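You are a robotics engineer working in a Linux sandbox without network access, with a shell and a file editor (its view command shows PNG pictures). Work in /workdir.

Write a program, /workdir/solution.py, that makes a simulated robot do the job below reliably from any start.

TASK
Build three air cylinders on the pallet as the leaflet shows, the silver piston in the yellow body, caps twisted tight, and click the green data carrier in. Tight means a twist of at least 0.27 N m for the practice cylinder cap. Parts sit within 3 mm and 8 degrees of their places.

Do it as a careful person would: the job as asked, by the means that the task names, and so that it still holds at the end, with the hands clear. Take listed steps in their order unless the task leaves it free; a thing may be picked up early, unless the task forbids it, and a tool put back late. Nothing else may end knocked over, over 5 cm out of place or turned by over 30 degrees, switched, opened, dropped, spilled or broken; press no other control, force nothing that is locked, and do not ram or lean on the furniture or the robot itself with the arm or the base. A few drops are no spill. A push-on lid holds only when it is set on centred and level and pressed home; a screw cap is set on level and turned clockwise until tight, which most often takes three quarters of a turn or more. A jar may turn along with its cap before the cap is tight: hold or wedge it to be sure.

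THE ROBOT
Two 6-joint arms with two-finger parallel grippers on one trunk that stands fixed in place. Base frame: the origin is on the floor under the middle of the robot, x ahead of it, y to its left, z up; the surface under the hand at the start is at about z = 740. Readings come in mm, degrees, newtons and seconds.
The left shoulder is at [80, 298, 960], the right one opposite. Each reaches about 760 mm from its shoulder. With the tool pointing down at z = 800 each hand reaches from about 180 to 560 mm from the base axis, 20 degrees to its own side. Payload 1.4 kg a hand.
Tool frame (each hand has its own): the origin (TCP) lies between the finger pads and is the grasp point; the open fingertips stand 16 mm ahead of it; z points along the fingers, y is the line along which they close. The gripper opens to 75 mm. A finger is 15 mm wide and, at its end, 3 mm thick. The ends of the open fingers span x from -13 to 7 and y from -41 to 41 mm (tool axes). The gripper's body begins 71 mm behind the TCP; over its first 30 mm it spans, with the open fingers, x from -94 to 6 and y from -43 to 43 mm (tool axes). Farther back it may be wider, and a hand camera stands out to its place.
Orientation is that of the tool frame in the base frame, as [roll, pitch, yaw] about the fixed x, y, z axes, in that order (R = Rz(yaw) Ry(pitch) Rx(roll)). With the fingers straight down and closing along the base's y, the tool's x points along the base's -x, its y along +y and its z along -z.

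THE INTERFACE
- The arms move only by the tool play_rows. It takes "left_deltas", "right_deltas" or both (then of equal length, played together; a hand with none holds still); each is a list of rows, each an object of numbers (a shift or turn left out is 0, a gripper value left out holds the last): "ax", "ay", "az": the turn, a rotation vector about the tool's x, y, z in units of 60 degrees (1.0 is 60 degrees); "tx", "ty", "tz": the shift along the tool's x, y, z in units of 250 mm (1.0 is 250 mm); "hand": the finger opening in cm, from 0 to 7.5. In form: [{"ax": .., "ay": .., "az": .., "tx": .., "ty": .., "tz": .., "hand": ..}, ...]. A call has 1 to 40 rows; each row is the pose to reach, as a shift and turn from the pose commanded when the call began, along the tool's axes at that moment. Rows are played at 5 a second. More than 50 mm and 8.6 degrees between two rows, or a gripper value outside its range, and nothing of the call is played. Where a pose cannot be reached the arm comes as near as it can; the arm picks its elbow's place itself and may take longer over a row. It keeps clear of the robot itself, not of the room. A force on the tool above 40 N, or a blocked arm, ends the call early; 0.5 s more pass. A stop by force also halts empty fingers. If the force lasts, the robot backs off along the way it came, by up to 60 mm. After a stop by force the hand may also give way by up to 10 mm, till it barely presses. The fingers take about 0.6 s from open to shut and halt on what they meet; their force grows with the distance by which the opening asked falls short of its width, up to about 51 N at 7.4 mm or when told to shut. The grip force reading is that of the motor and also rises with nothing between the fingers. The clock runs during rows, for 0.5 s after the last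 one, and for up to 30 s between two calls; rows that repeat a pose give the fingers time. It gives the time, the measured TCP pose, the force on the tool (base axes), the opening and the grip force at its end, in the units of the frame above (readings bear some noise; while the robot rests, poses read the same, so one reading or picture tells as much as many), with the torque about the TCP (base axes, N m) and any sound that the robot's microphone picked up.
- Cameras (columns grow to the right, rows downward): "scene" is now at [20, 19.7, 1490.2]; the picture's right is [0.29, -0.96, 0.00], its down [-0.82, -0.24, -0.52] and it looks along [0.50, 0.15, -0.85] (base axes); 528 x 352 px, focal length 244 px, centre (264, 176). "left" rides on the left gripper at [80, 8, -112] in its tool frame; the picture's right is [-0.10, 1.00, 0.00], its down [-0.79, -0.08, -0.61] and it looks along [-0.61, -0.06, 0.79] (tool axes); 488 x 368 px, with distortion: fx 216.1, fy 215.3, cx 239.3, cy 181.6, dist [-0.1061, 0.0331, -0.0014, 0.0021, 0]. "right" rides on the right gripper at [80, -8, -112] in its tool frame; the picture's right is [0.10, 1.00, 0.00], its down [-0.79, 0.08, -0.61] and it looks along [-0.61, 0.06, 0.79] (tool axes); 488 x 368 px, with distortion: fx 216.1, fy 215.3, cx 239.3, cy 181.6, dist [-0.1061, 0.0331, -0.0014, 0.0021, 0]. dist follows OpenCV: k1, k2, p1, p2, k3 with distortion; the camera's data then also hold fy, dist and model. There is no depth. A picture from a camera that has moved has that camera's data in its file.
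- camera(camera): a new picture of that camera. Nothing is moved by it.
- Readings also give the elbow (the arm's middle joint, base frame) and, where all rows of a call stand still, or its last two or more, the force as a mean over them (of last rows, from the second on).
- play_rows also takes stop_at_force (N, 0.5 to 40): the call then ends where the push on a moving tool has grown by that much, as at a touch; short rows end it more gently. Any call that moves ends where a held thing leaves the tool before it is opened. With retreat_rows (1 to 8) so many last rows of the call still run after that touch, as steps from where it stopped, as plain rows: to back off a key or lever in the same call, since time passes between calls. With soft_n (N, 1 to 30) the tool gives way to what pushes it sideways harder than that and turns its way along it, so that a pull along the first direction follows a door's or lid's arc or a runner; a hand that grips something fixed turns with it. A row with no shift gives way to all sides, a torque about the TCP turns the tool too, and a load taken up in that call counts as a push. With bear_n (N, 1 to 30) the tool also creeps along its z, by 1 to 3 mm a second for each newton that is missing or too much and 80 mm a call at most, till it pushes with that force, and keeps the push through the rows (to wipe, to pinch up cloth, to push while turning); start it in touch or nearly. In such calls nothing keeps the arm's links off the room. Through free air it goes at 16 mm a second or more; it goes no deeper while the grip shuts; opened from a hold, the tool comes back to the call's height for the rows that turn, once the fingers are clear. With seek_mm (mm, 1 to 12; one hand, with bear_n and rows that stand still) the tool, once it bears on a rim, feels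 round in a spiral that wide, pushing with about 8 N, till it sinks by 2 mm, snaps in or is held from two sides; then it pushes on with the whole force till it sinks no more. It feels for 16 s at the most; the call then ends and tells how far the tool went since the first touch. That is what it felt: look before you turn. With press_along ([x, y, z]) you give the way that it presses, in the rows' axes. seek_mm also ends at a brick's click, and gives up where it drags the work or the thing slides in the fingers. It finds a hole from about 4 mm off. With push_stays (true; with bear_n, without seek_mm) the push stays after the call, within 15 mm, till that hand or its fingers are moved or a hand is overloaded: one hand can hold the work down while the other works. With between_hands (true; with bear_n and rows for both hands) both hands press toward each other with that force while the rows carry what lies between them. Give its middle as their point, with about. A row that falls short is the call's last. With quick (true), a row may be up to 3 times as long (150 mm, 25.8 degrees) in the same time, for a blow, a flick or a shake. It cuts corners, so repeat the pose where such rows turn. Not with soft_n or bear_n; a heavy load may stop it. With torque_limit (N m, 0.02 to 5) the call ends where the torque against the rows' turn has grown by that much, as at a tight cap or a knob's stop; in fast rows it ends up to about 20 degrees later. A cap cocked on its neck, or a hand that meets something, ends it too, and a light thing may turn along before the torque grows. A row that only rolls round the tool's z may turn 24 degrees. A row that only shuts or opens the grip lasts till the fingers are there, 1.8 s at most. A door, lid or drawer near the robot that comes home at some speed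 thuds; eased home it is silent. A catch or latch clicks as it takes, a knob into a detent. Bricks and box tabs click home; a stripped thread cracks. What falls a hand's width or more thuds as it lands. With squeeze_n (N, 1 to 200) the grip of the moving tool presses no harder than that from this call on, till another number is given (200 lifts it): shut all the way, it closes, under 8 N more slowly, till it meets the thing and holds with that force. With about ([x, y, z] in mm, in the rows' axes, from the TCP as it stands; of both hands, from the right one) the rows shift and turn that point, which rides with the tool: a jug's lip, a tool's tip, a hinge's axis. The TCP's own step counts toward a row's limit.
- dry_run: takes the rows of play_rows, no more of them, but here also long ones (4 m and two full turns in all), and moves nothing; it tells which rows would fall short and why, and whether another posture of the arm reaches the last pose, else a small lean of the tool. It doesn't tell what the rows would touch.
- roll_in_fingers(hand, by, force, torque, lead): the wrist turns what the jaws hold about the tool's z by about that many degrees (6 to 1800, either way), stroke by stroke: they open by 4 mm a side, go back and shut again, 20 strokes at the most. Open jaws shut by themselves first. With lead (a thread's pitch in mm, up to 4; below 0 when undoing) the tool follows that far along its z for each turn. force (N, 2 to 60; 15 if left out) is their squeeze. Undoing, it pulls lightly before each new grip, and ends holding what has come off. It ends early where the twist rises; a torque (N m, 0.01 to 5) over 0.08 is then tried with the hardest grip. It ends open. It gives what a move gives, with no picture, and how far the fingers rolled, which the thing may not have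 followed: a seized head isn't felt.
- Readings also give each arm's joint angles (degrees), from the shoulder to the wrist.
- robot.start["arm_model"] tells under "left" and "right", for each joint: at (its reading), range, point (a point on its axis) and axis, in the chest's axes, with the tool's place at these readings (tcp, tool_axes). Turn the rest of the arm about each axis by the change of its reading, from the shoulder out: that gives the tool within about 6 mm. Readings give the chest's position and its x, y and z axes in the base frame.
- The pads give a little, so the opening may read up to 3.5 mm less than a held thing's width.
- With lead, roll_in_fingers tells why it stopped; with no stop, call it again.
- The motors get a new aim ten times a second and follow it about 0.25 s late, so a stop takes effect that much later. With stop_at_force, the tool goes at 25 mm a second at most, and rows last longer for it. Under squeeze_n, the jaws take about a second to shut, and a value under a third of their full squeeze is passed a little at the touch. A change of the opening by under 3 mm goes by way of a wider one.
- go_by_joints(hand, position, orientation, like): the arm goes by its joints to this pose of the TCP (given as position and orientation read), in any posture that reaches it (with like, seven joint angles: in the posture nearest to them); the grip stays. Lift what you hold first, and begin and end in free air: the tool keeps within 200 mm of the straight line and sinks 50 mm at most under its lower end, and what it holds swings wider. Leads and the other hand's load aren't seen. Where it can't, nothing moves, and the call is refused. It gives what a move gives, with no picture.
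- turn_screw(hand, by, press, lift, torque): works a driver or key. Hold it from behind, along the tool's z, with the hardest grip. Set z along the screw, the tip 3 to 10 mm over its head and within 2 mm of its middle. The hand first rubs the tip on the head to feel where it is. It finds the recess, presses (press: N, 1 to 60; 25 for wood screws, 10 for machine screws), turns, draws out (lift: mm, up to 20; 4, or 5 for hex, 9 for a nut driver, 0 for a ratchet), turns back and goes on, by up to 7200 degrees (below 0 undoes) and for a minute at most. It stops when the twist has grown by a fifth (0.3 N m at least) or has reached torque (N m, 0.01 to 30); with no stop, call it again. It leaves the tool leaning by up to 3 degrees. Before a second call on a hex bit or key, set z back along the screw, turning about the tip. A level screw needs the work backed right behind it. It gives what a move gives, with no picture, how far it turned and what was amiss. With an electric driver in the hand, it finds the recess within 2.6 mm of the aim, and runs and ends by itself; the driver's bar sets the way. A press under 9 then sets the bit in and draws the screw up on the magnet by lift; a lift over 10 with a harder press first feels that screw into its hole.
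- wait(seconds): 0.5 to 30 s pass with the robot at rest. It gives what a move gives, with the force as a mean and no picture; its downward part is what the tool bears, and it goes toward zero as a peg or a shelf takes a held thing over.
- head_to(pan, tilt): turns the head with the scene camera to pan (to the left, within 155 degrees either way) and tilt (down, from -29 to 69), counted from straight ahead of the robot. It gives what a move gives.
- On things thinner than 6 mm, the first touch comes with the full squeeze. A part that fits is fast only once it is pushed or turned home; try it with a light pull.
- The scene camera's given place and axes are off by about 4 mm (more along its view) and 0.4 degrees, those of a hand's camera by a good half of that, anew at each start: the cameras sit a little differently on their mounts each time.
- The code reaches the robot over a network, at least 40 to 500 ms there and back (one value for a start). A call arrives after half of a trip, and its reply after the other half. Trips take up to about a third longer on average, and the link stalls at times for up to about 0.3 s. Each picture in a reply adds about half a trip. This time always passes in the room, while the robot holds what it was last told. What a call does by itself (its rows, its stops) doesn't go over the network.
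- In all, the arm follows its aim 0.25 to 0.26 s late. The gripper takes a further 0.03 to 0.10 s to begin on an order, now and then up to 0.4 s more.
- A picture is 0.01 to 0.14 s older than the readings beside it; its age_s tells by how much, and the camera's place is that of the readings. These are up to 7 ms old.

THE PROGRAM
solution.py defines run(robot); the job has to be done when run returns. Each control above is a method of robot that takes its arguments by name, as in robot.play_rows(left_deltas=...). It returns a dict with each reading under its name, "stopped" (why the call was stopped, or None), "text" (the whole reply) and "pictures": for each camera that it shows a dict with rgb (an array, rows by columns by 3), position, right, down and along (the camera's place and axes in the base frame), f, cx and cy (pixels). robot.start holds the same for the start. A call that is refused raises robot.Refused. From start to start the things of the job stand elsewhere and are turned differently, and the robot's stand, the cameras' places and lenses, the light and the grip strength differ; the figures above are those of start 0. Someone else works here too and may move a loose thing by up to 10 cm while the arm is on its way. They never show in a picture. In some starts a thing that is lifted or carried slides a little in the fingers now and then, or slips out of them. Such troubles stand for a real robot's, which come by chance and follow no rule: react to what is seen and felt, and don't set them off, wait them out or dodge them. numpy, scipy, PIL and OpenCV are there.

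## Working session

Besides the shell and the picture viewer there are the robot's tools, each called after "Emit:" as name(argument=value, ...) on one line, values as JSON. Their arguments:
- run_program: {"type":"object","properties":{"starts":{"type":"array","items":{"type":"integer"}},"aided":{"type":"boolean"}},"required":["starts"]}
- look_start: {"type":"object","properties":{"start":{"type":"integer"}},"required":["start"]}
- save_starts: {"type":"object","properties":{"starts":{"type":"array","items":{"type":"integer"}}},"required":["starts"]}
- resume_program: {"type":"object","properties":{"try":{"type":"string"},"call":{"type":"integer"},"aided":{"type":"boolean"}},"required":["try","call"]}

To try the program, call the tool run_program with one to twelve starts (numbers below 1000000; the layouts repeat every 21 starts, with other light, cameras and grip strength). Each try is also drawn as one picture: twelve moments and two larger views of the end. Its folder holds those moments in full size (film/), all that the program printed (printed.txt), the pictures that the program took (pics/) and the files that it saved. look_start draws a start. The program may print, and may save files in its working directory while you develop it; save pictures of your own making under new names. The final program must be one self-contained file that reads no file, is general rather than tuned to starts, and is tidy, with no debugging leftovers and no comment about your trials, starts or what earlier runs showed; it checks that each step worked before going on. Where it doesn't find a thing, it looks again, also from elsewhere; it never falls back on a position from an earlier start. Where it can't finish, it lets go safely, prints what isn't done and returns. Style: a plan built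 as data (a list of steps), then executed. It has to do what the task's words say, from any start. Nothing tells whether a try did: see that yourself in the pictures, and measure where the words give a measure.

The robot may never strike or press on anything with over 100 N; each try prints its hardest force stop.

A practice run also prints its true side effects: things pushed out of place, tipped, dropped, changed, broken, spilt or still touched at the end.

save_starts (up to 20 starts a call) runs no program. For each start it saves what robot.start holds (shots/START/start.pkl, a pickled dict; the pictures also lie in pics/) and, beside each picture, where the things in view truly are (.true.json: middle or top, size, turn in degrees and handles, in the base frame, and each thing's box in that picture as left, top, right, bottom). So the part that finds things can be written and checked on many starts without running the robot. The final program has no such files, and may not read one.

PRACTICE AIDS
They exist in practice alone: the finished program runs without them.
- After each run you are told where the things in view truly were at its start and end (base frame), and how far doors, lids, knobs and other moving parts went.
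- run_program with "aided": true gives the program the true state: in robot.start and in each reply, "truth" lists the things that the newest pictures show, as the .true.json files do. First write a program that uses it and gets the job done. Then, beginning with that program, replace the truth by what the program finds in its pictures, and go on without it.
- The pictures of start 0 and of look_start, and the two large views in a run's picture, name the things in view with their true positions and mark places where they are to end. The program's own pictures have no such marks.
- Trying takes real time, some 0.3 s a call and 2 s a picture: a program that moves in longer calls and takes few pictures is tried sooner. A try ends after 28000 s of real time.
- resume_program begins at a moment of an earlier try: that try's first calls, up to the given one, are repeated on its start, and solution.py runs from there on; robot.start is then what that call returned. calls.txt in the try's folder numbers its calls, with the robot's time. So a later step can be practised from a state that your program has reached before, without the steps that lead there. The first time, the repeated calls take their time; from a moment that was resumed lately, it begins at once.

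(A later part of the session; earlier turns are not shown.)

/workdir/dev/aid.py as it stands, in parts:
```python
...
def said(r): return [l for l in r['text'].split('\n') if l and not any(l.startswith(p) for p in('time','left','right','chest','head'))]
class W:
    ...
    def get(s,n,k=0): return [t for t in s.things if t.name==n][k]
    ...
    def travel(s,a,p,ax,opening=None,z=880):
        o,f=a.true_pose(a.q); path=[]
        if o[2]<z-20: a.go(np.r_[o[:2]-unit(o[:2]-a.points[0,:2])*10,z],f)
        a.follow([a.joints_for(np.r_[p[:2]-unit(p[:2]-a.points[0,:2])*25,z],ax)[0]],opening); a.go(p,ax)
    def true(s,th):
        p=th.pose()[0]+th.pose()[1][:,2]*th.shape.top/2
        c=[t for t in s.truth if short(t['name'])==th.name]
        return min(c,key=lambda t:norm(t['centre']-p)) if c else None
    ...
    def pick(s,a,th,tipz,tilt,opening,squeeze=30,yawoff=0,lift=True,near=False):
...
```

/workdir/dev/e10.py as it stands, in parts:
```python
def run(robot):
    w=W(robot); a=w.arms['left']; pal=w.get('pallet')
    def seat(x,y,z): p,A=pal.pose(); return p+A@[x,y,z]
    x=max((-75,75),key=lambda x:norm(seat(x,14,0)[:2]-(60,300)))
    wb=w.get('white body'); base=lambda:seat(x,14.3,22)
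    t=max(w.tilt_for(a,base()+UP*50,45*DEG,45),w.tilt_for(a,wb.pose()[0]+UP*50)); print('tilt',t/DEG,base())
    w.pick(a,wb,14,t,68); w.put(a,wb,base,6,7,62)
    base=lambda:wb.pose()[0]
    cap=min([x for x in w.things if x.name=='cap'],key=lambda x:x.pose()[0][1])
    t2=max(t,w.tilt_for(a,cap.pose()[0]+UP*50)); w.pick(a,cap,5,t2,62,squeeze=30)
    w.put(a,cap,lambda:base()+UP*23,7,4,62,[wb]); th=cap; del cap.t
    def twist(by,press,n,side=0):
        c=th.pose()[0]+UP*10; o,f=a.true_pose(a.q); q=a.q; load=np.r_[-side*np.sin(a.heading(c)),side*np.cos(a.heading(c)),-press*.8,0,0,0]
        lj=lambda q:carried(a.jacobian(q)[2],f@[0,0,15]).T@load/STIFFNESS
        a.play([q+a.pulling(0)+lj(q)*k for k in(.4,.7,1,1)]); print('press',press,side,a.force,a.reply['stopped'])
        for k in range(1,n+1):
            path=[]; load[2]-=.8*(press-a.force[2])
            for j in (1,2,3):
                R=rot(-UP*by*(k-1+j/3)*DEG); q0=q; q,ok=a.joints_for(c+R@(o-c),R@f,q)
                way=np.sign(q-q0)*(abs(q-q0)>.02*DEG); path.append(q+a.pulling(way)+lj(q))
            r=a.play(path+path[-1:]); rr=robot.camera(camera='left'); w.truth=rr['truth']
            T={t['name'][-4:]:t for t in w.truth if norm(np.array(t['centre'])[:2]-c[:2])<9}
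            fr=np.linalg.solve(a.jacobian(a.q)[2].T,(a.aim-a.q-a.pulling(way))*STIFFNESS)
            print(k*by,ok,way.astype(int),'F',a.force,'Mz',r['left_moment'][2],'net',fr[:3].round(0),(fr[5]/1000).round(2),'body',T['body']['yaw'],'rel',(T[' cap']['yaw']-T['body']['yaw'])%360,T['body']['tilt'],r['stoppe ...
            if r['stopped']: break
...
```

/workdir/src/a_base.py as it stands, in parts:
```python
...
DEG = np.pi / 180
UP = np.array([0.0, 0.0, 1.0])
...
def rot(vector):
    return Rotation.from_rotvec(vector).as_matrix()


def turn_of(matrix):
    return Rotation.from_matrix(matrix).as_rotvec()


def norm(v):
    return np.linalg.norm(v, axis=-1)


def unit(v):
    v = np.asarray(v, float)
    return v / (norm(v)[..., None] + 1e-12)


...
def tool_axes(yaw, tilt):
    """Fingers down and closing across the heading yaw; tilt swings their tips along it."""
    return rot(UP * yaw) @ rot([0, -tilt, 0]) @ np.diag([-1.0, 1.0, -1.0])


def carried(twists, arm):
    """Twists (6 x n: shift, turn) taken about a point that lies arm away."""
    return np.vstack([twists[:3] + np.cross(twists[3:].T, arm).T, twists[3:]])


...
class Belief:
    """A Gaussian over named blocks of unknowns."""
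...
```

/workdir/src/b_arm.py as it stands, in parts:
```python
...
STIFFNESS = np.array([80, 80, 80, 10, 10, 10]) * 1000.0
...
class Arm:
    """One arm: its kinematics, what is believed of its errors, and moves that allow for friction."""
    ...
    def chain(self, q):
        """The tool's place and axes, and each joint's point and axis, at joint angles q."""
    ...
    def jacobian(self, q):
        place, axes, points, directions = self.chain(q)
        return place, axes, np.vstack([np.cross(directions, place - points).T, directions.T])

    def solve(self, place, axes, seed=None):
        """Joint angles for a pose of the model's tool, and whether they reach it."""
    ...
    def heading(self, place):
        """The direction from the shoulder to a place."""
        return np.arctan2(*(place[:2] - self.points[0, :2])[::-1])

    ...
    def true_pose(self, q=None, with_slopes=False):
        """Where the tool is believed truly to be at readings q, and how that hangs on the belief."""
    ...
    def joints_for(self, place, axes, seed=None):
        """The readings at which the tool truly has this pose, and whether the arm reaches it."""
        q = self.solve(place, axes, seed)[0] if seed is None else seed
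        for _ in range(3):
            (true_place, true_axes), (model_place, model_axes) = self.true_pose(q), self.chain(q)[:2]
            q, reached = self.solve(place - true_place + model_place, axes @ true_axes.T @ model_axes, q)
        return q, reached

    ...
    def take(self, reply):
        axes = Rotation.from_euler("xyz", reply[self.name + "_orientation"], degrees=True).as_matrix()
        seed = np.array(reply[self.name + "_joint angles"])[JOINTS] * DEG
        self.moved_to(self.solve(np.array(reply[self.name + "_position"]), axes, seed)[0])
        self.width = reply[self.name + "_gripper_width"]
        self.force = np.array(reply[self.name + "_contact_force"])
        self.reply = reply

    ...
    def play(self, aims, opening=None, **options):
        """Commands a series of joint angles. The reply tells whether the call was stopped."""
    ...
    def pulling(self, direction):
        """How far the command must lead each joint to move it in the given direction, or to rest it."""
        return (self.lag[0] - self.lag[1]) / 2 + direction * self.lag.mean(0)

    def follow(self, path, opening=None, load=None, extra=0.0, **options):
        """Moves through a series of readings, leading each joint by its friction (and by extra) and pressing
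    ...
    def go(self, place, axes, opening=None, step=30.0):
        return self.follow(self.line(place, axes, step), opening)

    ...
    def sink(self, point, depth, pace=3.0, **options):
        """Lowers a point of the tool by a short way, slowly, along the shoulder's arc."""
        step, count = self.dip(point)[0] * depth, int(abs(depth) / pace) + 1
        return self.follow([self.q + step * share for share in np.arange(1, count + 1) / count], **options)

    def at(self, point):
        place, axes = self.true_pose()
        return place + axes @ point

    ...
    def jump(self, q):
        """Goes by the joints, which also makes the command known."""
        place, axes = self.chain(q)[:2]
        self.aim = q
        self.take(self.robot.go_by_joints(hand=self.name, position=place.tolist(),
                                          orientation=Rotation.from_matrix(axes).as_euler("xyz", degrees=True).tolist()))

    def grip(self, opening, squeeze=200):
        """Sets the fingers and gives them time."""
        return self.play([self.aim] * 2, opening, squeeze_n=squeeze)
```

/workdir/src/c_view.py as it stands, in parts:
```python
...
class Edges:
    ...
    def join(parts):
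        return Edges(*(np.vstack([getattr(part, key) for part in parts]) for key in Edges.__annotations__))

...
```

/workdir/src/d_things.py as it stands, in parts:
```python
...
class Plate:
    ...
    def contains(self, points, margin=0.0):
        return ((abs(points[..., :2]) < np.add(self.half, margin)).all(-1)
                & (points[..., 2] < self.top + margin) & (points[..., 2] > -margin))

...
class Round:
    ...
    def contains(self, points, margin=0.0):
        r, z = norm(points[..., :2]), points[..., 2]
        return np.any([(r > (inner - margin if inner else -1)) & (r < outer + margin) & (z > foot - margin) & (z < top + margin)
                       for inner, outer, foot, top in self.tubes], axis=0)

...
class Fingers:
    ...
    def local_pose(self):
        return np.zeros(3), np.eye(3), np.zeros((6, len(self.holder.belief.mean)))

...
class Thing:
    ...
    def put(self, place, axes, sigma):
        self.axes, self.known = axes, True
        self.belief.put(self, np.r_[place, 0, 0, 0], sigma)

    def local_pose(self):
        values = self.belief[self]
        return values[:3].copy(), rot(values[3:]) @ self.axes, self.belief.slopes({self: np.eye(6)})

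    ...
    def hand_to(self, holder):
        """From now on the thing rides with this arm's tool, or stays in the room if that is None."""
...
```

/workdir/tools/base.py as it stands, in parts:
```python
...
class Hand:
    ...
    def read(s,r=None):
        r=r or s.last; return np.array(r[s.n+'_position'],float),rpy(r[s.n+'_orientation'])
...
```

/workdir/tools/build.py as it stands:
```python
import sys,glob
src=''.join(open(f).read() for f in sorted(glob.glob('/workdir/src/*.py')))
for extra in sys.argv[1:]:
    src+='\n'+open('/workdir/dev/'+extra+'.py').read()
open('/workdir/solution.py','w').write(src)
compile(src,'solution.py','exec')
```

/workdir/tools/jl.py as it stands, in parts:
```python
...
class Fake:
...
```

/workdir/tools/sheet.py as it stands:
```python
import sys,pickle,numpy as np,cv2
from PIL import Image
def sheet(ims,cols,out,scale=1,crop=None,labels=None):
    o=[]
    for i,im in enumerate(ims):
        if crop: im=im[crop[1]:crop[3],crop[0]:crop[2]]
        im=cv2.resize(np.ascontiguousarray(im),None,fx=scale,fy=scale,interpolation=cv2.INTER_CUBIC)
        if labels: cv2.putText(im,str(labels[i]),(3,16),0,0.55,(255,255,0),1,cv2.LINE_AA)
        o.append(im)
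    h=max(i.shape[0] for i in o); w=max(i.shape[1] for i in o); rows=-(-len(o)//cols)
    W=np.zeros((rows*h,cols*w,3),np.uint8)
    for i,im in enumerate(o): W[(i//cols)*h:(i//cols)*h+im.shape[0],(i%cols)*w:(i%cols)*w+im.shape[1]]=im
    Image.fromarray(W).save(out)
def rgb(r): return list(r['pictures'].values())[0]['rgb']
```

```bash
cd /workdir && head -c 4300 runs/018_start0/printed.txt
```

```text
tilt 12.0 [504.3  60.  762. ]
look at  pallet q0.83 n84 s1 [-0.3  0.7  0.4] white  q0.85 n162 s3 [ 0.4 -0.6  0.3]
trim [0.64 0.51] 5 roll 0.5
grip 46.6 28.4 [ 5.19 -0.17 31.03]
look held  pallet q0.87 n115 s4 [-0.   2.5  1.2] shell  q0.77 n72 s2 [ 0.8  0.2 -0.5] white  q0.81 n128 s2 [-0.2 -0.4  0.7]
white body est-true [-0.4  0.7 -0. ] tilt 0 est 0.5 z [780.0, 811.0] yaw 120.0 [ 4.5  -0.06 31.38]
look over  pallet q0.87 n146 s4 [-0.8  1.4  0.2] white  q0.85 n130 s0 [-0.1  0.   0.1]
trim [0.08 4.24] 3 trim [0.17 3.84] 0 down foot [ 0.8 -1.   6.8] F [-7.6  3.5  2.5] w 46.6 None []
look after  pallet q0.88 n143 s1 [ 0.3 -0.3  0.3] white  q0.93 n141 s3 [-0.2 -0.5 -1.9]
white body est-true [ 0.3 -1.7  0.6] tilt 0 est 0.0 z [762.0, 792.0] yaw 76.0
look at  pallet q0.86 n77 s2 [-0.8 -0.3 -0.7] cap q0.87 n68 s0 [-0.   0.2  0. ]
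trim [ 0.83 -0.14] 4 roll -1.1
grip 46.8 29.0 [ 1.36  0.84 21.96]
look held  pallet q0.74 n94 s0 [-0.  -0.1  0.2] shell  q0.81 n79 s2 [0.2 0.7 0.1] cap q0.83 n52 s1 [-0.  0. -0.]
cap est-true [ 0.3  0.9 -0.2] tilt 1 est 1.1 z [795.0, 808.0] yaw -90.0 [ 1.2   0.04 21.85]
look over  pallet q0.89 n134 s2 [-0.6  0.4  0.3] cap q0.82 n52 s0 [-0.  0. -0.] white  q0.85 n70 s1 [-0.2  0.  -0.5]
trim [0.51 5.77] 6 trim [0.32 5.66] 0 down foot [-0.1  0.   4.9] F [-2.1  1.3  1.7] w 46.8 None []
look after  pallet q0.84 n144 s1 [ 0.7 -0.4  0.1] cap q0.92 n68 s0 [-0.   0.6  0.3]
cap est-true [-0.8 -1.8  1.3] tilt 0 est 0.0 z [785.0, 797.0] yaw -120.0
look at  pallet q0.87 n209 s1 [-0.2 -0.1  0.4] cap q0.89 n68 s1 [-0.3 -0.1 -0.1]
trim [0.62 0.16] 2 roll 0.5
grip 46.4 50.8 [ 3.84  0.78 25.85]
press 20 0 [ 5.3 -1.7 13.2] None
15 True [ 1 -1  1 -1 -1 -1] F [ 6.7 -3.3 17.4] Mz 0.09 net [  9.  -5. -18.] -0.1 body 76.0 rel 150.0 0 None []
30 True [ 1 -1  1 -1 -1 -1] F [ 5.7 -3.9 18.4] Mz 0.17 net [ 16.  -9. -19.] -0.08 body 75.0 rel 136.0 0 None []
45 True [ 1 -1  1 -1 -1 -1] F [ 0.9 -1.1 18.6] Mz 0.19 net [ 11.  -6. -21.] -0.12 body 75.0 rel 122.0 0 None []
60 True [ 1  0  0  1 -1 -1] F [-1.1  0.3 21.6] Mz 0.19 net [ 11.  -6. -22.] -0.15 body 74.0 rel 108.0 0 None []
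look at  pallet q0.87 n209 s1 [-0.1  0.2  0.2] cap q0.89 n68 s0 [-0.2  0.1  0.2]
trim [0.5 0.4] 3 roll 0.4
grip 46.4 50.8 [ 2.24  0.31 25.51]
press 34 0 [ 5.3 -4.  25.5] None
10 True [ 1 -1  1 -1 -1 -1] F [ 5.5 -4.3 26.6] Mz 0.18 net [ 11.  -6. -30.] -0.1 body 73.0 rel 100.0 0 None []
20 True [ 1 -1  1 -1 -1 -1] F [-6.1  4.9  1.6] Mz -0.16 net [ 22. -12.  -1.] 0.27 body 74.0 rel 94.0 1 stopped in row 3 (left hand): the arm was blocked; the commanded pose is now the measured one ['stops so far: 1', 'stopped in row 3 (left hand): the arm was blocked; the commanded pose is now the measured one']
look at  pallet q0.86 n191 s2 [-0.1 -0.4 -0.3] cap q0.89 n68 s2 [-0.2 -0.4  0.4]
trim [2.76 3.42] 15 roll 0.6
grip 0.0 31.0 [ 3.75  7.65 28.57]
press 33 8 [-3.9 -4.4 22.6] None
10 True [ 0 -1  1 -1 -1 -1] F [ 2.7 -9.3 27.7] Mz 0.14 net [  3.   7. -31.] -0.63 body 76.0 rel 94.0 0 None ['stops so far: 1']
20 True [ 0 -1  1 -1 -1 -1] F [-5.9  3.8  2. ] Mz -0.1 net [ 33. -20.  -1.] 0.59 body 76.0 rel 94.0 0 stopped in row 3 (left hand): the arm was blocked (hand on something outside); the commanded pose is now the measured one ['stops so far: 2', 'stopped in row 3 (left hand): the arm was blocked (hand on something outside); the commanded pose is now the measured one']
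look at  shell  q0.69 n71 s3 [-1.3  0.3  1. ] carrie q0.92 n73 s2 [-0.5 -0.8 -0.5]
trim [ 0.64 -0.3 ] 13 roll 12.2
grip 19.1 30.0 [ 0.46 -1.87 26.86]
look held  carrie q0.85 n49 s0 [0.1 0.1 0.2]
carrier est-true [-1.4  0.1  0. ] tilt 8 est 12.4 z [777.0, 801.0] yaw 159.0 [ 0.53 -0.18 27.08]
look over  pallet q0.89 n159 s2 [-0.7  0.5  0.1] carrie q0.89 n48 s0 [-0.  -0.2 -0.1]
trim [0.15 3.93] 1 trim [0.31 3.91] 0 in foot [-0.8  0.1  4.3] F [-5.7  4.3  4.5] w 18.7 None ['stops so far: 2']
push foot [-0.6  0.   4.3] F [-3.7  2.   3.8] w 18.7 None ['stops so far: 2']
push foot [-0.7 -0.1  4.2] F [-5.   2.7  6.2] w 18.7 None ['stops so far: 2']
push foot [-1.  -0.3  2.7] F [-6.8  4.4  6.4] w 18.7 None ['stops so far: 2']
push foot [-0.8 -0.4  2.6] F [-4.8  3.4  8.2] w 18.7 None ['stops so far: 2']
push foot [-1.  -0.4  1.6] F [-6.6  3.   8.2] w 18.7 None ['stops so far: 2']
push foot [-0.8 -0.2  0.7] F [-4.4  2.2  8.3
```

```bash
cd /workdir && cat tools/jl.py; cat > tmp/j.py <<'E'
import sys; sys.path.insert(0,'/workdir/tools')
from rep import *
L=pickle.load(open(sys.argv[1]+'/log.pkl','rb')); h='left'; a=Arm(Fake(L[0][2]),Belief(),h); sel=eval(sys.argv[2])
for i,(n,kw,r) in enumerate(L):
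    if n=='go_by_joints' and kw['hand']==h: a.take(r); a.aim=a.solve(np.array(kw['position']),Rotation.from_euler('xyz',kw['orientation'],degrees=True).as_matrix(),a.q)[0]
    if n=='play_rows' and h+'_deltas' in kw:
        o,F=a.chain(a.aim)[:2]; row=kw[h+'_deltas'][-1]; g=lambda ks:np.array([row.get(k,0) for k in ks]); q0=a.q; a0=a.aim; a.take(r)
        a.aim=a.solve(o+F@g(('tx','ty','tz'))*250,F@rot(g(('ax','ay','az'))*60*DEG),a.q)[0]
        tau=a.jacobian(a.q)[2].T@np.r_[-a.force,-np.array(r[h+'_moment'])*1000]/STIFFNESS/DEG
        if sel(i,r): print(i,len(kw[h+'_deltas']),'da',((a.aim-a0)/DEG).round(1),'dq',((a.q-q0)/DEG).round(1),'lead',((a.aim-a.q)/DEG).round(1),'tau',tau.round(1),'err',(a.chain(a.aim)[0]-a.chain(a.q)[0]).round(0),(r['stopped'] or '')[:20])
        if r['stopped']: a.aim=a.q
E
python tmp/j.py runs/018_start0 "lambda i,r: 24<i<36 or r['left_contact_force'][2]>17 or r['stopped']" | cut -c1-230;  python tmp/j.py runs/017_start0 "lambda i,r: r['left_contact_force'][2]>26" | cut -c1-230
```

```text
import sys,pickle,glob
sys.path.insert(0,'/workdir/tools')
for f in sorted(glob.glob('/workdir/src/[a-d]_*.py')): exec(compile(open(f).read(),f,'exec'))
np.set_printoptions(precision=2,suppress=True,linewidth=220)
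class Fake:
    def __init__(s,st): s.start=st
def joint_log(path,hand='left'):
    L=pickle.load(open(path,'rb')); a=Arm(Fake(L[0][2]),Belief(),hand); aim=a.q
    for n,kw,r in L[1:]:
        if n=='play_rows' and hand+'_deltas' in kw:
            o,F=a.chain(aim)[:2]; aims=[]
            for row in kw[hand+'_deltas']:
                g=lambda ks:np.array([row.get(k,0) for k in ks])
                aim=a.solve(o+F@g(('tx','ty','tz'))*250,F@rot(g(('ax','ay','az'))*60*DEG),aim)[0]; aims.append(aim)
            a.take(r); yield np.array(aims),a.q.copy(),r,a
if __name__=='__main__':
    pq=pa=None
    for i,(aims,q,r,a) in enumerate(joint_log(sys.argv[1])):
        if pq is not None and i<44: print(i,len(aims),'%.1f'%r['time'],' | '.join('%6.2f %6.2f %5.2f'%((aims[-1]-pa)[j]/DEG,(q-pq)[j]/DEG,(aims[-1]-q)[j]/DEG) for j in range(6)))
        pq,pa=q,aims[-1]
26 4 da [ 1.  -2.4  5.4 -5.  -2.6  2.2] dq [ 0.4  0.4  3.8 -4.9 -0.4  0.8] lead [ 0.4 -2.2  1.5 -1.7 -1.2  0.9] tau [ 0.1  0.9  2.3 16.4 -1.1  0.3] err [  1. -10.  13.] 
28 2 da [-0.5  2.  -1.6 -0.1 -1.4 -0.9] dq [-0.2 -0.1  0.8 -1.  -1.6 -0.1] lead [ 0.1 -0.2 -0.9 -0.7 -1.1  0.1] tau [-0.  -0.4 -0.4 -2.1 -0.5  0.1] err [ 5. -8.  6.] 
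29 2 da [-0.2 -0.1  0.8 -0.5  2.2 -0.1] dq [-0.   0.1 -0.1  0.1  0.3 -0. ] lead [-0.  -0.3 -0.  -1.3  0.8  0. ] tau [-0.1 -0.3 -0.3 -1.8  0.9 -0.1] err [ 7. -1.  3.] 
30 2 da [-0.   0.1 -0.1  0.1  0.2 -0. ] dq [-0.1  0.  -0.1 -0.   0.   0. ] lead [ 0.  -0.3 -0.1 -1.2  1.1 -0. ] tau [ 0.2 -0.2 -0.2 -1.5 -0.2  0.1] err [ 7. -1.  3.] 
33 5 da [-0.1  2.5 -0.1  1.2 -1.1  0. ] dq [-0.   0.3  0.2 -0.2 -0.2 -0.1] lead [-0.   1.9 -0.3  0.2  0.2  0.1] tau [ -0.2   0.   -1.2 -10.9   0.7  -0.3] err [ -4.   3. -15.] 
34 2 da [-0.  -2.2  0.2 -0.2 -0.2 -0.1] dq [ 0.  -0.1 -0.7  0.3  0.   0. ] lead [-0.1 -0.2  0.6 -0.3 -0.  -0. ] tau [ 0.  -0.6 -1.2 -7.8 -0.1  0.1] err [-1.  1. -1.] 
35 2 da [ 0. -0.  0.  0. -0.  0.] dq [-0.  -0.1  0.1 -0.2  0.   0.1] lead [-0.1 -0.1  0.4 -0.1 -0.1 -0.1] tau [-0.1  1.   1.1  5.9  0.3 -0.2] err [-1.  1. -1.] 
87 4 da [  0.4  -0.2   2.8  -2.4  -3.8 -15.3] dq [  0.1  -0.9   2.1  -3.1  -2.9 -13.5] lead [ 0.2  5.3  3.9  2.2 -0.7 -1.6] tau [ 0.2  6.8  4.8 11.3 -1.5 -1. ] err [-43.  21. -58.] 
89 4 da [  0.2   0.4   1.1  -1.   -3.2 -14.4] dq [  0.2  -0.4   1.1  -1.6  -3.  -14.5] lead [ 0.3  6.1  3.9  2.9 -0.9 -1.4] tau [-0.1  7.   4.8 10.6 -0.7 -1.1] err [-48.  23. -64.] 
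91 4 da [  0.2   0.3   0.6  -0.2  -3.4 -14.3] dq [  0.3  -0.    0.   -0.3  -3.  -14.5] lead [ 0.2  6.4  4.4  3.  -1.3 -1.2] tau [-0.   6.6  3.8  3.9 -1.  -0.9] err [-53.  25. -68.] 
93 4 da [  0.2   2.   -0.5   2.6  -3.4 -14.3] dq [  0.2   0.1   0.2   0.5  -3.  -14.4] lead [ 0.2  8.3  3.7  5.1 -1.7 -1.1] tau [ 0.   7.4  3.9  0.8 -1.5 -0.8] err [-64.  30. -78.] 
108 4 da [ 0.   7.5  5.3  2.9  1.3 -0.2] dq [-0.1  0.8  0.2  0.1 -0.  -0.1] lead [0.1 8.4 4.9 2.8 0.2 0.2] tau [-0.3  9.5  6.1 10.5  1.  -1.2] err [-60.  34. -84.] 
109 4 da [  0.3   0.3   2.7  -1.6  -2.8 -10.5] dq [ 0.3 -0.7  1.6 -2.1 -1.8 -8.6] lead [ 0.1  9.4  6.1  3.4 -0.8 -1.6] tau [-0.2  9.8  6.3 10.6  0.1 -1.9] err [-73.  39. -93.] 
111 4 da [ 0.1  1.8  1.7 -0.4 -2.1 -9.6] dq [-0.1 -1.2  0.6 -1.2 -0.7 -5.2] lead [ 0.3 12.3  7.2  4.2 -2.3 -6.1] tau [  0.3  -0.3  -1.3 -10.7  -1.    2.1] err [ -95.   48. -116.] stopped in row 3 (le
142 4 da [-3.   9.6  3.9  3.7  7.3  1.1] dq [-0.4  1.8 -1.3  1.7  0.2  1.7] lead [-2.5  6.5  6.5  0.7  8.5 -2.3] tau [-2.2  7.8  3.9 -0.9  7.4  0.5] err [-32.  70. -76.] 
143 4 da [  0.    0.1   3.8  -2.5  -1.9 -11.2] dq [ 0.  -1.3  3.4 -4.2 -0.6 -8.3] lead [-2.5  7.8  6.9  2.4  7.3 -5.2] tau [-2.4 10.4  6.5 10.6  7.5 -3. ] err [-50.  76. -85.] 
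145 4 da [  0.    0.8   2.2  -1.8  -1.1 -10.3] dq [-0.  -2.2  1.7 -2.6 -0.7 -5. ] lead [ -2.4  10.9   7.4   3.2   6.9 -10.5] tau [ 0.1 -0.  -1.  -9.5 -0.1  2.1] err [ -68.   86. -108.] stopped in row 3 (le
138 5 da [  1.6   3.5  -4.3   0.7  -3.5 -21.3] dq [  0.9   2.4  -4.5   2.   -1.6 -18.4] lead [ 0.4  8.7  3.9 -2.2  1.5 -3. ] tau [ 0.5  7.8  3.5 -7.6  0.2 -1.1] err [-43.  12. -78.] 
140 4 da [  1.6   0.7  -1.4   0.   -2.9 -20.2] dq [  1.6   0.8  -1.6   0.7  -1.1 -20.2] lead [ 0.4  8.7  4.  -2.8 -0.4 -3. ] tau [  0.1   7.8   3.2 -10.6  -0.7  -1.9] err [-40.   7. -78.] 
161 4 da [  1.6   0.7  -1.3  -0.   -2.9 -20.2] dq [  1.7   0.9  -1.7   0.4  -1.  -20.3] lead [ 0.4  8.8  3.9 -2.4 -0.4 -3.1] tau [ 0.2  7.6  3.2 -9.3 -0.3 -2. ] err [-42.   8. -78.] 
181 5 da [  1.7   3.4  -3.9   0.5  -3.4 -21.3] dq [  1.1   2.3  -4.2   1.8  -1.6 -18.3] lead [ 0.4  8.6  4.4 -2.6  1.  -3. ] tau [ 0.2  7.8  3.5 -7.6  0.6 -1.6] err [-44.  10. -79.] 
183 4 da [  1.6   0.5  -1.   -1.6  -2.9 -20.2] dq [  1.7   0.7  -1.2   0.2  -1.  -20.2] lead [ 0.4  8.4  4.6 -4.4 -0.9 -3. ] tau [-0.2  8.2  3.7 -8.5 -0.1 -2.3] err [-37.   5. -80.] 
```

```bash
cd /workdir && cat > dev/e11.py <<'E'
def run(robot):
    w=W(robot); a=w.arms['left']; tip=np.array([0,0,17.])
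    def spot(r):
        best=None
        for h in np.arange(-60,40,2)*DEG:
            p=np.r_[60+r*np.cos(h),300+r*np.sin(h),745]
            ok=max([m for m in range(0,100,5) if not any(t.contains(p,m) for t in w.things)]+[-1])
            if p[0]<560 and (best is None or ok>best[0]): best=ok,p
        return best[1]*[1,1,0]+UP*740
    for r,tilt,side,mode in ((490,12,0,0),(490,12,.25,0),(380,0,0,0),(560,25,.2,0),(490,12,0,1),(560,25,0,1)):
        p=spot(r); ax=tool_axes(a.heading(p),tilt*DEG); out=unit((p-a.points[0])*[1,1,0]); print('----',r,tilt,side,mode,p)
        w.travel(a,p+UP*25-ax@tip,ax,opening=6); a.sink(tip,25); a.sink(tip,8,load=np.zeros(6)); q=a.q
        def show(tag): 
            e=a.chain(a.aim)[0]-a.chain(a.q)[0]
            print(tag,'F %.1f %.1f'%(a.force@out,a.force[2]),'lead',((a.aim-a.q)/DEG).round(1)[1:4],'err %.0f %.0f = %.0f'%(e@out,e[2],norm(e)),'rot %.1f'%(norm(turn_of(a.chain(a.aim)[1]@a.chain(a.q)[1].T))/DEG),'tip',(a.at(tip)-p).round(0),said(a.reply)[-1:])
        if mode==0:
            for N in (10,20,26,29,32,35,38,41):
                load=np.r_[out*side*N-UP*N,0,0,0]; aim=q+carried(a.jacobian(q)[2],ax@tip).T@load/STIFFNESS
                a.play([(a.aim+aim)/2,aim,aim,aim]); 
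                if N>20: show(N)
                if a.reply['stopped']: break
        else:
            for k in range(3):
                rr=robot.play_rows(left_deltas=[{}]*25,bear_n=30,press_along=(a.chain(a.aim)[1].T@-UP).tolist()); a.take(rr); show('bear')
                if rr['stopped']: break
        a.jump(a.joints_for(p+UP*110,ax)[0])
E
python tools/build.py aid e11 log
```

```text
(no output)
```

Emit:
run_program(starts=[3], aided=true)

```text
start 3: the program ran to its end; ended at 128 s after 70 calls; force stops 0; side effects: none; picture: runs/019_start3/film.png
truly, at the start (base frame, mm): practice pallet middle [493.0, 73.0, 754.0], turned -90.0 degrees; red practice cylinder body middle [570.0, 502.0, 755.0], turned 139.0 degrees; black practice piston middle [402.0, -234.0, 754.0], turned -65.0 degrees; yellow practice cylinder body middle [390.0, 423.0, 755.0], turned 60.0 degrees; silver practice piston middle [635.0, -163.0, 754.0], turned 60.0 degrees; practice spring middle [370.0, -15.0, 750.0], turned 28.0 degrees; white practice cylinder body middle [658.0, 376.0, 755.0], turned 46.0 degrees; black practice piston middle [444.0, -280.0, 754.0], turned 72.0 degrees; practice spring middle [393.0, 70.0, 750.0], turned 173.0 degrees; practice cylinder cap middle [558.0, 416.0, 768.0], turned -89.0 degrees; practice cylinder cap middle [560.0, 340.0, 768.0], turned -89.0 degrees; practice cylinder cap middle [562.0, 264.0, 768.0], turned -89.0 degrees; data carrier middle [604.0, -205.0, 750.0], turned -91.0 degrees; cylinder shell board middle [518.0, 339.0, 753.0], turned -89.0 degrees
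truly, at the end (base frame, mm): practice pallet middle [493.0, 73.0, 754.0], turned -90.0 degrees; red practice cylinder body middle [570.0, 502.0, 755.0], turned 139.0 degrees; black practice piston middle [402.0, -234.0, 754.0], turned -65.0 degrees; practice spring middle [516.0, -306.0, 750.0], turned 23.0 degrees; yellow practice cylinder body middle [390.0, 423.0, 755.0], turned 60.0 degrees; silver practice piston middle [635.0, -163.0, 754.0], turned 60.0 degrees; practice spring middle [370.0, -15.0, 750.0], turned 28.0 degrees; white practice cylinder body middle [658.0, 376.0, 755.0], turned 46.0 degrees; black practice piston middle [444.0, -280.0, 754.0], turned 72.0 degrees; practice spring middle [393.0, 70.0, 750.0], turned 173.0 degrees; practice cylinder cap middle [558.0, 416.0, 768.0], turned -89.0 degrees; practice cylinder cap middle [560.0, 340.0, 768.0], turned -89.0 degrees; practice cylinder cap middle [562.0, 264.0, 768.0], turned -89.0 degrees; data carrier middle [604.0, -205.0, 750.0], turned -91.0 degrees; piston and spring board middle [510.0, -155.0, 747.0], turned -90.0 degrees; air cylinder leaflet middle [729.0, 80.0, 873.0], turned -87.0 degrees
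de); the commanded pose is now the measured one']
---- 490 12 0.25 0 [ 305.   -124.35  740.  ]
26 F -3.9 25.5 lead [ 7.1  2.9 -9.2] err -8 -69 = 69 rot 0.8 tip [-5.  6.  3.] ['stops so far: 1']
29 F -4.4 27.3 lead [  8.    3.1 -10.2] err -10 -76 = 77 rot 0.9 tip [-5.  7.  3.] ['stops so far: 1']
32 F -5.8 28.8 lead [  8.9   3.3 -11.2] err -11 -84 = 85 rot 1.0 tip [-5.  7.  3.] ['stops so far: 1']
35 F -5.1 31.2 lead [  9.5   3.7 -12.2] err -13 -91 = 92 rot 1.0 tip [-6.  7.  1.] ['stops so far: 1']
38 F -2.8 34.5 lead [  9.9   3.9 -13.3] err -13 -94 = 95 rot 0.5 tip [-7.  9. -3.] ['stops so far: 1']
41 F -1.4 6.2 lead [0. 0. 0.] err 0 0 = 0 rot 0.0 tip [-5.  6.  4.] ['stopped in row 4 (left hand): the arm was blocked (hand on something outside); the commanded pose is now the measured one']
---- 380 0 0 0 [250.   -29.09 740.  ]
26 F -1.9 23.2 lead [ 6.2  2.7 -8.4] err -9 -53 = 53 rot 0.6 tip [-6. 10.  0.] ['stops so far: 2']
29 F -0.7 26.0 lead [ 6.9  2.9 -9.3] err -10 -58 = 59 rot 0.6 tip [-7. 10. -0.] ['stops so far: 2']
32 F -0.5 29.4 lead [  7.6   3.2 -10.2] err -12 -64 = 65 rot 0.6 tip [-7. 10. -1.] ['stops so far: 2']
35 F -1.2 31.8 lead [  8.1   3.6 -11.4] err -12 -69 = 70 rot 0.3 tip [-7. 11. -1.] ['stops so far: 2']
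38 F 1.1 32.8 lead [  8.4   3.6 -12.3] err -11 -71 = 72 rot 0.3 tip [-9. 14. -5.] ['stops so far: 2']
41 F 1.5 36.1 lead [  9.1   3.9 -13.3] err -13 -77 = 78 rot 0.3 tip [-9. 14. -5.] ['stops so far: 2']
---- 560 25 0.2 0 [ 419.96 -128.98  740.  ]
26 F -0.2 23.2 lead [8.8 4.  2.6] err -73 -94 = 119 rot 15.4 tip [-3.  4. 14.] ['stops so far: 2']
29 F -5.6 25.5 lead [9.7 4.6 3. ] err -83 -103 = 133 rot 17.3 tip [-3.  4. 13.] ['stops so far: 2']
32 F -2.0 7.2 lead [0. 0. 0.] err 0 0 = 0 rot 0.0 tip [-2.  5. 16.] ['stopped in row 4 (left hand): the arm was blocked (hand on something outside); the commanded pose is now the measured one']
---- 490 12 0 1 [ 305.   -124.35  740.  ]
bear F -11.6 30.3 lead [ 0.4  3.7 -3.1] err -10 -18 = 20 rot 0.9 tip [-5.  7. -1.] ['stops so far: 3']
bear F -11.0 30.8 lead [ 0.2  3.8 -3.2] err -10 -17 = 20 rot 0.8 tip [-5.  7. -2.] ['stops so far: 3']
bear F -11.2 30.4 lead [ 0.1  4.1 -3.5] err -10 -17 = 20 rot 0.7 tip [-5.  7. -2.] ['stops so far: 3']
---- 560 25 0 1 [ 419.96 -128.98  740.  ]
bear F -2.0 4.2 lead [ 1.   4.  -3.7] err -10 -26 = 28 rot 2.1 tip [ 3.  2. 19.] ['stopped in row 25 (left hand): the arm was blocked (hand on something outside); the commanded pose is now the measured one']
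calls 71 cpu 2
```

```bash
cd /workdir && head -c 2000 runs/019_start3/printed.txt
```

```text
---- 490 12 0 0 [ 305.   -124.35  740.  ]
26 F 1.0 23.2 lead [ 8.   4.2 -0.2] err -59 -73 = 94 rot 12.0 tip [-8. 10.  2.] []
29 F 0.8 25.9 lead [ 8.9  4.6 -0.2] err -66 -80 = 104 rot 13.3 tip [-9. 11.  1.] []
32 F 5.2 28.9 lead [ 9.7  4.9 -0. ] err -74 -86 = 113 rot 14.6 tip [-10.  11.  -1.] []
35 F -1.3 7.0 lead [0. 0. 0.] err 0 0 = 0 rot 0.0 tip [-8.  9.  4.] ['stopped in row 4 (left hand): the arm was blocked (hand on something outside); the commanded pose is now the measured one']
---- 490 12 0.25 0 [ 305.   -124.35  740.  ]
26 F -3.9 25.5 lead [ 7.1  2.9 -9.2] err -8 -69 = 69 rot 0.8 tip [-5.  6.  3.] ['stops so far: 1']
29 F -4.4 27.3 lead [  8.    3.1 -10.2] err -10 -76 = 77 rot 0.9 tip [-5.  7.  3.] ['stops so far: 1']
32 F -5.8 28.8 lead [  8.9   3.3 -11.2] err -11 -84 = 85 rot 1.0 tip [-5.  7.  3.] ['stops so far: 1']
35 F -5.1 31.2 lead [  9.5   3.7 -12.2] err -13 -91 = 92 rot 1.0 tip [-6.  7.  1.] ['stops so far: 1']
38 F -2.8 34.5 lead [  9.9   3.9 -13.3] err -13 -94 = 95 rot 0.5 tip [-7.  9. -3.] ['stops so far: 1']
41 F -1.4 6.2 lead [0. 0. 0.] err 0 0 = 0 rot 0.0 tip [-5.  6.  4.] ['stopped in row 4 (left hand): the arm was blocked (hand on something outside); the commanded pose is now the measured one']
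---- 380 0 0 0 [250.   -29.09 740.  ]
26 F -1.9 23.2 lead [ 6.2  2.7 -8.4] err -9 -53 = 53 rot 0.6 tip [-6. 10.  0.] ['stops so far: 2']
29 F -0.7 26.0 lead [ 6.9  2.9 -9.3] err -10 -58 = 59 rot 0.6 tip [-7. 10. -0.] ['stops so far: 2']
32 F -0.5 29.4 lead [  7.6   3.2 -10.2] err -12 -64 = 65 rot 0.6 tip [-7. 10. -1.] ['stops so far: 2']
35 F -1.2 31.8 lead [  8.1   3.6 -11.4] err -12 -69 = 70 rot 0.3 tip [-7. 11. -1.] ['stops so far: 2']
38 F 1.1 32.8 lead [  8.4   3.6 -12.3] err -11 -71 = 72 rot 0.3 tip [-9. 14. -5.] ['stops so far: 2']
41 F 1.5 36.1 lead [  9.1   3.9 -13.3] err -13 -77 = 78 rot 0.3 tip [-9. 14. -5.] ['stops so far: 2']
---- 560 25 0.2 0 [ 419.96 -128.98  740.  ]
26 F -0.2 23.2 lead [8.8 4.  2.6] err -73 -94 = 119 rot 15.4 tip [-3.
```

```bash
cd /workdir && python - <<'E'
import json,numpy as np,glob
out=[]
for k in range(21):
    T=json.load(open(f'shots/{k}/pics/000_scene.true.json'))['things']
    p=[t for t in T if 'pallet' in t['name']]
    if not p: continue
    p=p[0]; y=np.radians(p['yaw']); R=np.array([[np.cos(y),-np.sin(y)],[np.sin(y),np.cos(y)]])
    P=[np.array(p['centre'][:2])+R@(x,14) for x in(-75,0,75)]
    out.append('%d:'%k+' '.join('%.0f/%.0f'%(np.linalg.norm(q-(60,300)),np.linalg.norm(q-(60,-300))) for q in P))
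print('; '.join(out))
E
python - <<'E'
s=open('/workdir/dev/e10.py').read()
s=s.replace("x=max((-75,75)","x=min((-75,75)")
a=s.index("    def twist(")
s=s[:a]+'''    tip=np.array([0,0,15.])
    def twist(bys,press,side,pics=True):
        f=a.true_pose(a.q)[1]; pt=th.local_pose()[0]+th.local_pose()[1][:,2]*10 if th.holder else tip
        def here(): o,g=a.true_pose(a.q); return o+g@pt
        c=here(); out=unit((c-a.points[0])*[1,1,0]); load=np.r_[out*side-UP*press,0,0,0]
        lj=lambda q:carried(a.jacobian(q)[2],a.chain(q)[1]@pt).T@load/STIFFNESS
        q=a.q
        if press: a.play([q+a.pulling(0)+lj(q)*k for k in(.3,.6,.85,.85)]); print('press',press,side,a.force,a.reply['stopped'])
        ang=0
        for by in bys:
            path=[]
            if press: c[2]=here()[2]
            g=rot(-UP*ang*DEG)@f; q=a.joints_for(c-g@pt,g,q)[0]
            for j in (1,2,3):
                g=rot(-UP*(ang+by*j/3)*DEG)@f; q0=q; q,ok=a.joints_for(c-g@pt,g,q)
                way=np.sign(q-q0)*(abs(q-q0)>.01*DEG); lead=a.pulling(way)+lj(q); lead[1]=min(lead[1],9.3*DEG); path.append(q+lead)
            ang+=by; r=a.play(path+path[-1:]); o=''
            if pics:
                w.truth=robot.camera(camera='left')['truth']; T={t['name'][-4:]:t for t in w.truth if norm(np.array(t['centre'])[:2]-c[:2])<19}
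                o='body %d rel %d at %s tilt %d pal %s'%(T['body']['yaw'],(T[' cap']['yaw']-T['body']['yaw'])%360,T['body']['centre'][:2],T['body']['tilt'],[t['centre'][:2] for t in w.truth if 'pallet' in t['name']])
            print(ang,''.join('-0+'[int(v)+1] for v in way),'F %.0f %.0f %.0f'%(a.force@out,a.force@np.cross(UP,out),a.force[2]),'Mz',r['left_moment'][2],'lead',((a.aim-a.q)/DEG).round(1),o,said(r)[-1:])
            if r['stopped']: a.jump(a.q); break
    for bys,press,side in (([15]*4,20,4),([4]*9+[8]*4,36,9),([8]*4,25,9),([8]*3,25,13)):
        w.pick(a,cap,8.5,t,62,squeeze=200,yawoff=30*DEG,lift=False,near=True)
        twist(bys,press,side)
        a.follow([a.q]*2); a.grip(60); th.hand_to(None); th.put(base()+UP*23,np.eye(3),[1,1,.3,0,0,0]); o,f=a.true_pose(a.q); a.go(o+UP*18,f,step=10)
        if press==20: twist([-30,-30,15,15,15,15],0,0,False)
'''
open('/workdir/dev/e12.py','w').write(s)
E
python tools/build.py aid e12 log
```

```text
0:453/676 474/622 505/572; 1:534/617 467/559 404/505; 2:563/539 505/474 452/414; 3:472/633 501/582 539/537; 4:451/666 478/616 514/571; 5:490/620 523/573 565/532; 6:450/553 515/612 583/674; 7:444/539 378/492 317/452; 8:542/601 474/546 408/496; 9:358/475 419/525 483/581; 10:461/681 473/622 497/566; 11:446/715 459/658 483/604; 12:520/728 536/676 562/628; 13:458/714 471/657 495/604; 14:376/469 439/518 505/572; 15:566/567 528/608 498/656; 16:396/456 452/513 513/574; 17:472/639 503/590 542/547; 18:447/675 466/619 496/567; 19:403/587 477/627 551/674; 20:455/531 421/584 398/642
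```

Emit:
run_program(starts=[0], aided=true)

```text
start 0: the program ran to its end; ended at 274 s after 191 calls; force stops 0; side effects: none; picture: runs/020_start0/film.png
truly, at the start (base frame, mm): practice pallet middle [490.0, 135.0, 754.0], turned -90.0 degrees; red practice cylinder body middle [558.0, 531.0, 755.0], turned -24.0 degrees; black practice piston middle [477.0, -264.0, 754.0], turned -2.0 degrees; practice spring middle [374.0, 209.0, 750.0], turned -38.0 degrees; yellow practice cylinder body middle [393.0, 520.0, 755.0], turned -164.0 degrees; silver practice piston middle [608.0, 6.0, 754.0], turned -43.0 degrees; practice spring middle [584.0, 194.0, 750.0], turned 44.0 degrees; white practice cylinder body middle [389.0, 378.0, 755.0], turned 120.0 degrees; black practice piston middle [402.0, -17.0, 754.0], turned 133.0 degrees; practice spring middle [361.0, -37.0, 750.0], turned 171.0 degrees; practice cylinder cap middle [552.0, 461.0, 768.0], turned -90.0 degrees; practice cylinder cap middle [552.0, 385.0, 768.0], turned -90.0 degrees; practice cylinder cap middle [552.0, 309.0, 768.0], turned -90.0 degrees; data carrier middle [361.0, 157.0, 750.0], turned 161.0 degrees; cylinder shell board middle [510.0, 385.0, 753.0], turned -90.0 degrees; piston and spring board middle [519.0, -116.0, 747.0], turned -88.0 degrees
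truly, at the end (base frame, mm): practice pallet middle [490.0, 135.0, 754.0], turned -90.0 degrees; black practice piston middle [477.0, -264.0, 754.0], turned -2.0 degrees; yellow practice cylinder body middle [393.0, 520.0, 755.0], turned -164.0 degrees; silver practice piston middle [608.0, 6.0, 754.0], turned -43.0 degrees; practice spring middle [584.0, 194.0, 750.0], turned 44.0 degrees; white practice cylinder body middle [505.0, 209.0, 777.0], turned 10.0 degrees; black practice piston middle [402.0, -17.0, 754.0], turned 133.0 degrees; practice cylinder cap middle [552.0, 385.0, 768.0], turned -90.0 degrees; practice cylinder cap middle [505.0, 209.0, 791.0], turned 80.0 degrees; data carrier middle [361.0, 157.0, 750.0], turned 161.0 degrees; cylinder shell board middle [510.0, 385.0, 753.0], turned -90.0 degrees; air cylinder leaflet middle [760.0, 204.0, 873.0], turned -86.0 degrees; piston and spring board middle [519.0, -116.0, 747.0], turned -88.0 degrees
l [[490.0, 135.0]] []
24 +0--0- F -10 2 33 Mz 0.3 lead [  0.4   9.2   2.8 -20.2  -0.1  -1.8] body 87 rel 88 at [505.0, 209.0] tilt 0 pal [[490.0, 135.0]] []
28 +-+-0- F -2 1 32 Mz 0.28 lead [  0.3   8.4   3.6 -19.2  -0.5  -1.7] body 85 rel 86 at [505.0, 209.0] tilt 0 pal [[490.0, 135.0]] []
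32 +-+-0- F -5 1 33 Mz 0.31 lead [  0.4   8.6   3.  -18.5  -1.   -2.1] body 83 rel 85 at [505.0, 209.0] tilt 0 pal [[490.0, 135.0]] []
36 +-+-0- F -2 -0 31 Mz 0.33 lead [  0.5   8.5   3.3 -18.6  -1.3  -2.3] body 81 rel 83 at [505.0, 209.0] tilt 0 pal [[490.0, 135.0]] []
44 +-+--- F -2 1 32 Mz 0.34 lead [  0.6   8.6   3.1 -18.2  -3.1  -2.9] body 78 rel 78 at [505.0, 209.0] tilt 0 pal [[490.0, 135.0]] []
52 +-+--- F -2 0 32 Mz 0.4 lead [  0.6   8.4   3.5 -18.   -3.9  -3.2] body 74 rel 74 at [505.0, 209.0] tilt 0 pal [[490.0, 135.0]] []
60 +-+--- F -3 0 32 Mz 0.4 lead [  0.7   8.3   3.6 -17.5  -4.6  -3.5] body 70 rel 71 at [505.0, 209.0] tilt 0 pal [[490.0, 135.0]] []
68 +-+--- F -3 1 31 Mz 0.41 lead [  0.8   8.8   3.  -16.2  -5.   -3.6] body 62 rel 70 at [505.0, 209.0] tilt 0 pal [[490.0, 135.0]] []
look at  pallet q0.79 n165 s2 [-0.2  0.8  0.5] shell  q0.89 n129 s2 [-0.  -0.5 -0.1] cap q0.91 n68 s1 [0.  0.3 0.2]
trim [0.7  0.07] 6 roll 0.8
grip 46.2 50.1 [-0.5  -0.57 27.28]
press 25 9 [-5.3  0.8 17.4] None
8 ++-+0- F -13 -0 25 Mz 0.33 lead [  0.4   8.1   1.  -15.7   1.3  -1.9] body 56 rel 71 at [505.0, 209.0] tilt 0 pal [[490.0, 135.0]] []
16 ++-+0- F -7 -1 26 Mz 0.33 lead [  0.4   8.    1.6 -16.5   0.8  -2.1] body 48 rel 71 at [505.0, 209.0] tilt 0 pal [[490.0, 135.0]] []
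24 ++-0-- F -9 -0 27 Mz 0.36 lead [  0.5   8.1   1.4 -17.1  -0.3  -2.3] body 41 rel 70 at [505.0, 209.0] tilt 0 pal [[490.0, 135.0]] []
32 +-+--- F 1 -1 22 Mz 0.33 lead [  0.5   4.9   2.4 -17.4  -0.8  -2.4] body 32 rel 71 at [505.0, 209.0] tilt 0 pal [[490.0, 135.0]] []
look at  pallet q0.79 n165 s1 [-0.   0.4  0.2] shell  q0.90 n125 s4 [ 0.2 -0.8 -0.5] cap q0.90 n68 s0 [-0.   0.2  0.2]
trim [ 0.12 -0.5 ] 1 roll 0.5
grip 46.4 50.9 [ 0.44 -0.05 24.96]
press 25 13 [-6.   1.4 17.1] None
8 ++-+0- F -19 -0 26 Mz 0.38 lead [  0.4   7.3   0.4 -21.8   1.3  -1.4] body 26 rel 70 at [506.0, 209.0] tilt 1 pal [[490.0, 135.0]] []
16 ++-+0- F -15 -0 27 Mz 0.36 lead [  0.4   7.6   0.3 -22.    0.7  -1.9] body 18 rel 71 at [506.0, 209.0] tilt 0 pal [[490.0, 135.0]] []
24 ++-0-- F -13 1 27 Mz 0.36 lead [  0.5   7.2   1.2 -23.6  -0.6  -2.2] body 10 rel 70 at [506.0, 209.0] tilt 1 pal [[490.0, 135.0]] []
calls 192 cpu 10
```

```bash
cd /workdir && grep -v "^look\|^trim" runs/020_start0/printed.txt | head -c 2700
```

```text
tilt 0.0 [504.3 210.  762. ]
MOVED white body
grip 46.8 28.5 [-0.89  0.   29.76]
white body est-true [-1.3  1.   0. ] tilt 1 est 0.7 z [780.0, 811.0] yaw 121.0 [-0.67  0.05 30.34]
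white body est-true [1.  0.1 0.1] tilt 0 est 0.0 z [762.0, 792.0] yaw 96.0
grip 46.8 29.2 [ 1.41 -0.05 23.  ]
cap est-true [0.  0.  0.3] tilt 0 est 0.2 z [795.0, 808.0] yaw -90.0 [ 1.38 -0.02 23.2 ]
cap est-true [0.7 0.1 0.6] tilt 0 est 0.0 z [785.0, 797.0] yaw -103.0
grip 46.4 50.8 [-0.06  0.03 25.7 ]
press 20 4 [ 5.   0.  15.9] None
15 ++-++- F -10 0 19 Mz 0.14 lead [ 0.3  6.6  1.6 -8.4  1.7 -1.2] body 95 rel 148 at [505.0, 208.0] tilt 0 pal [[490.0, 135.0]] []
30 +-+-+- F 5 0 18 Mz 0.1 lead [  0.4   3.9   2.7 -10.    0.7  -1.2] body 95 rel 133 at [505.0, 209.0] tilt 0 pal [[490.0, 135.0]] []
45 +-+-+- F 6 0 17 Mz 0.15 lead [ 0.4  4.   2.1 -9.  -0.2 -1.4] body 94 rel 119 at [505.0, 209.0] tilt 0 pal [[490.0, 135.0]] []
60 +-+-0- F 5 1 18 Mz 0.13 lead [ 0.4  4.   2.3 -8.6 -2.1 -1.7] body 93 rel 105 at [505.0, 209.0] tilt 0 pal [[490.0, 135.0]] []
-30 -+-+++ F -6 -1 1 Mz -0.08 lead [-0.4  1.  -0.1  0.5  1.1  1.1]  []
-60 --+-++ F 12 1 -0 Mz -0.1 lead [-0.3 -2.   0.5 -0.7  1.2  1.4]  []
-45 ++-+-- F -13 0 -0 Mz 0.09 lead [ 0.3  1.5 -1.1  0.9 -0.6 -1.2]  []
-30 +-+--- F 13 -0 -0 Mz 0.14 lead [ 0.4 -2.1  0.3 -0.6 -0.7 -0.9]  []
-15 +-+--- F 13 -1 -0 Mz 0.08 lead [ 0.4 -2.4  0.7 -0.8 -0.9 -1. ]  []
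0 +-+--- F 13 -1 -1 Mz 0.12 lead [ 0.4 -2.3  0.9 -1.1 -1.  -1. ]  []
grip 46.4 51.1 [ 0.38 -0.47 24.91]
press 36 9 [-0.6  0.2 27.8] None
4 ++-+0- F -13 1 32 Mz 0.13 lead [  0.2   9.1   2.6 -17.4   2.1  -0.5] body 93 rel 102 at [505.0, 209.0] tilt 0 pal [[490.0, 135.0]] []
8 ++-+0- F -10 0 31 Mz 0.16 lead [  0.3   9.2   2.7 -17.8   1.6  -0.7] body 92 rel 99 at [505.0, 209.0] tilt 0 pal [[490.0, 135.0]] []
12 ++-+0- F -14 0 32 Mz 0.14 lead [  0.3   9.2   2.7 -18.    1.2  -1. ] body 91 rel 96 at [505.0, 209.0] tilt 0 pal [[490.0, 135.0]] []
16 ++-+0- F -11 0 31 Mz 0.2 lead [  0.3   9.4   2.6 -18.    0.8  -1.1] body 90 rel 93 at [505.0, 209.0] tilt 0 pal [[490.0, 135.0]] []
20 ++-00- F -10 -0 32 Mz 0.26 lead [  0.4   9.3   2.6 -19.    0.4  -1.2] body 89 rel 90 at [505.0, 209.0] tilt 0 pal [[490.0, 135.0]] []
24 +0--0- F -10 2 33 Mz 0.3 lead [  0.4   9.2   2.8 -20.2  -0.1  -1.8] body 87 rel 88 at [505.0, 209.0] tilt 0 pal [[490.0, 135.0]] []
28 +-+-0- F -2 1 32 Mz 0.28 lead [  0.3   8.4   3.6 -19.2  -0.5  -1.7] body 85 rel 86 at [505.0, 209.0] tilt 0 pal [[490.0, 135.0]] []
32 +-+-0- F -5 1 33 Mz 0.31 lead [  0.4   8.6   3.  -18.5  -1.   -2.1] body 83 rel 85 at [505.0, 209.0] tilt 0 pal [[490.0, 135.0]] []
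36 +-+-0- F -2 -0 31 Mz 0.33 lead [  0.5   8.5   3.3 -18.6  -1.3  -2.3] body 81 rel 8
```

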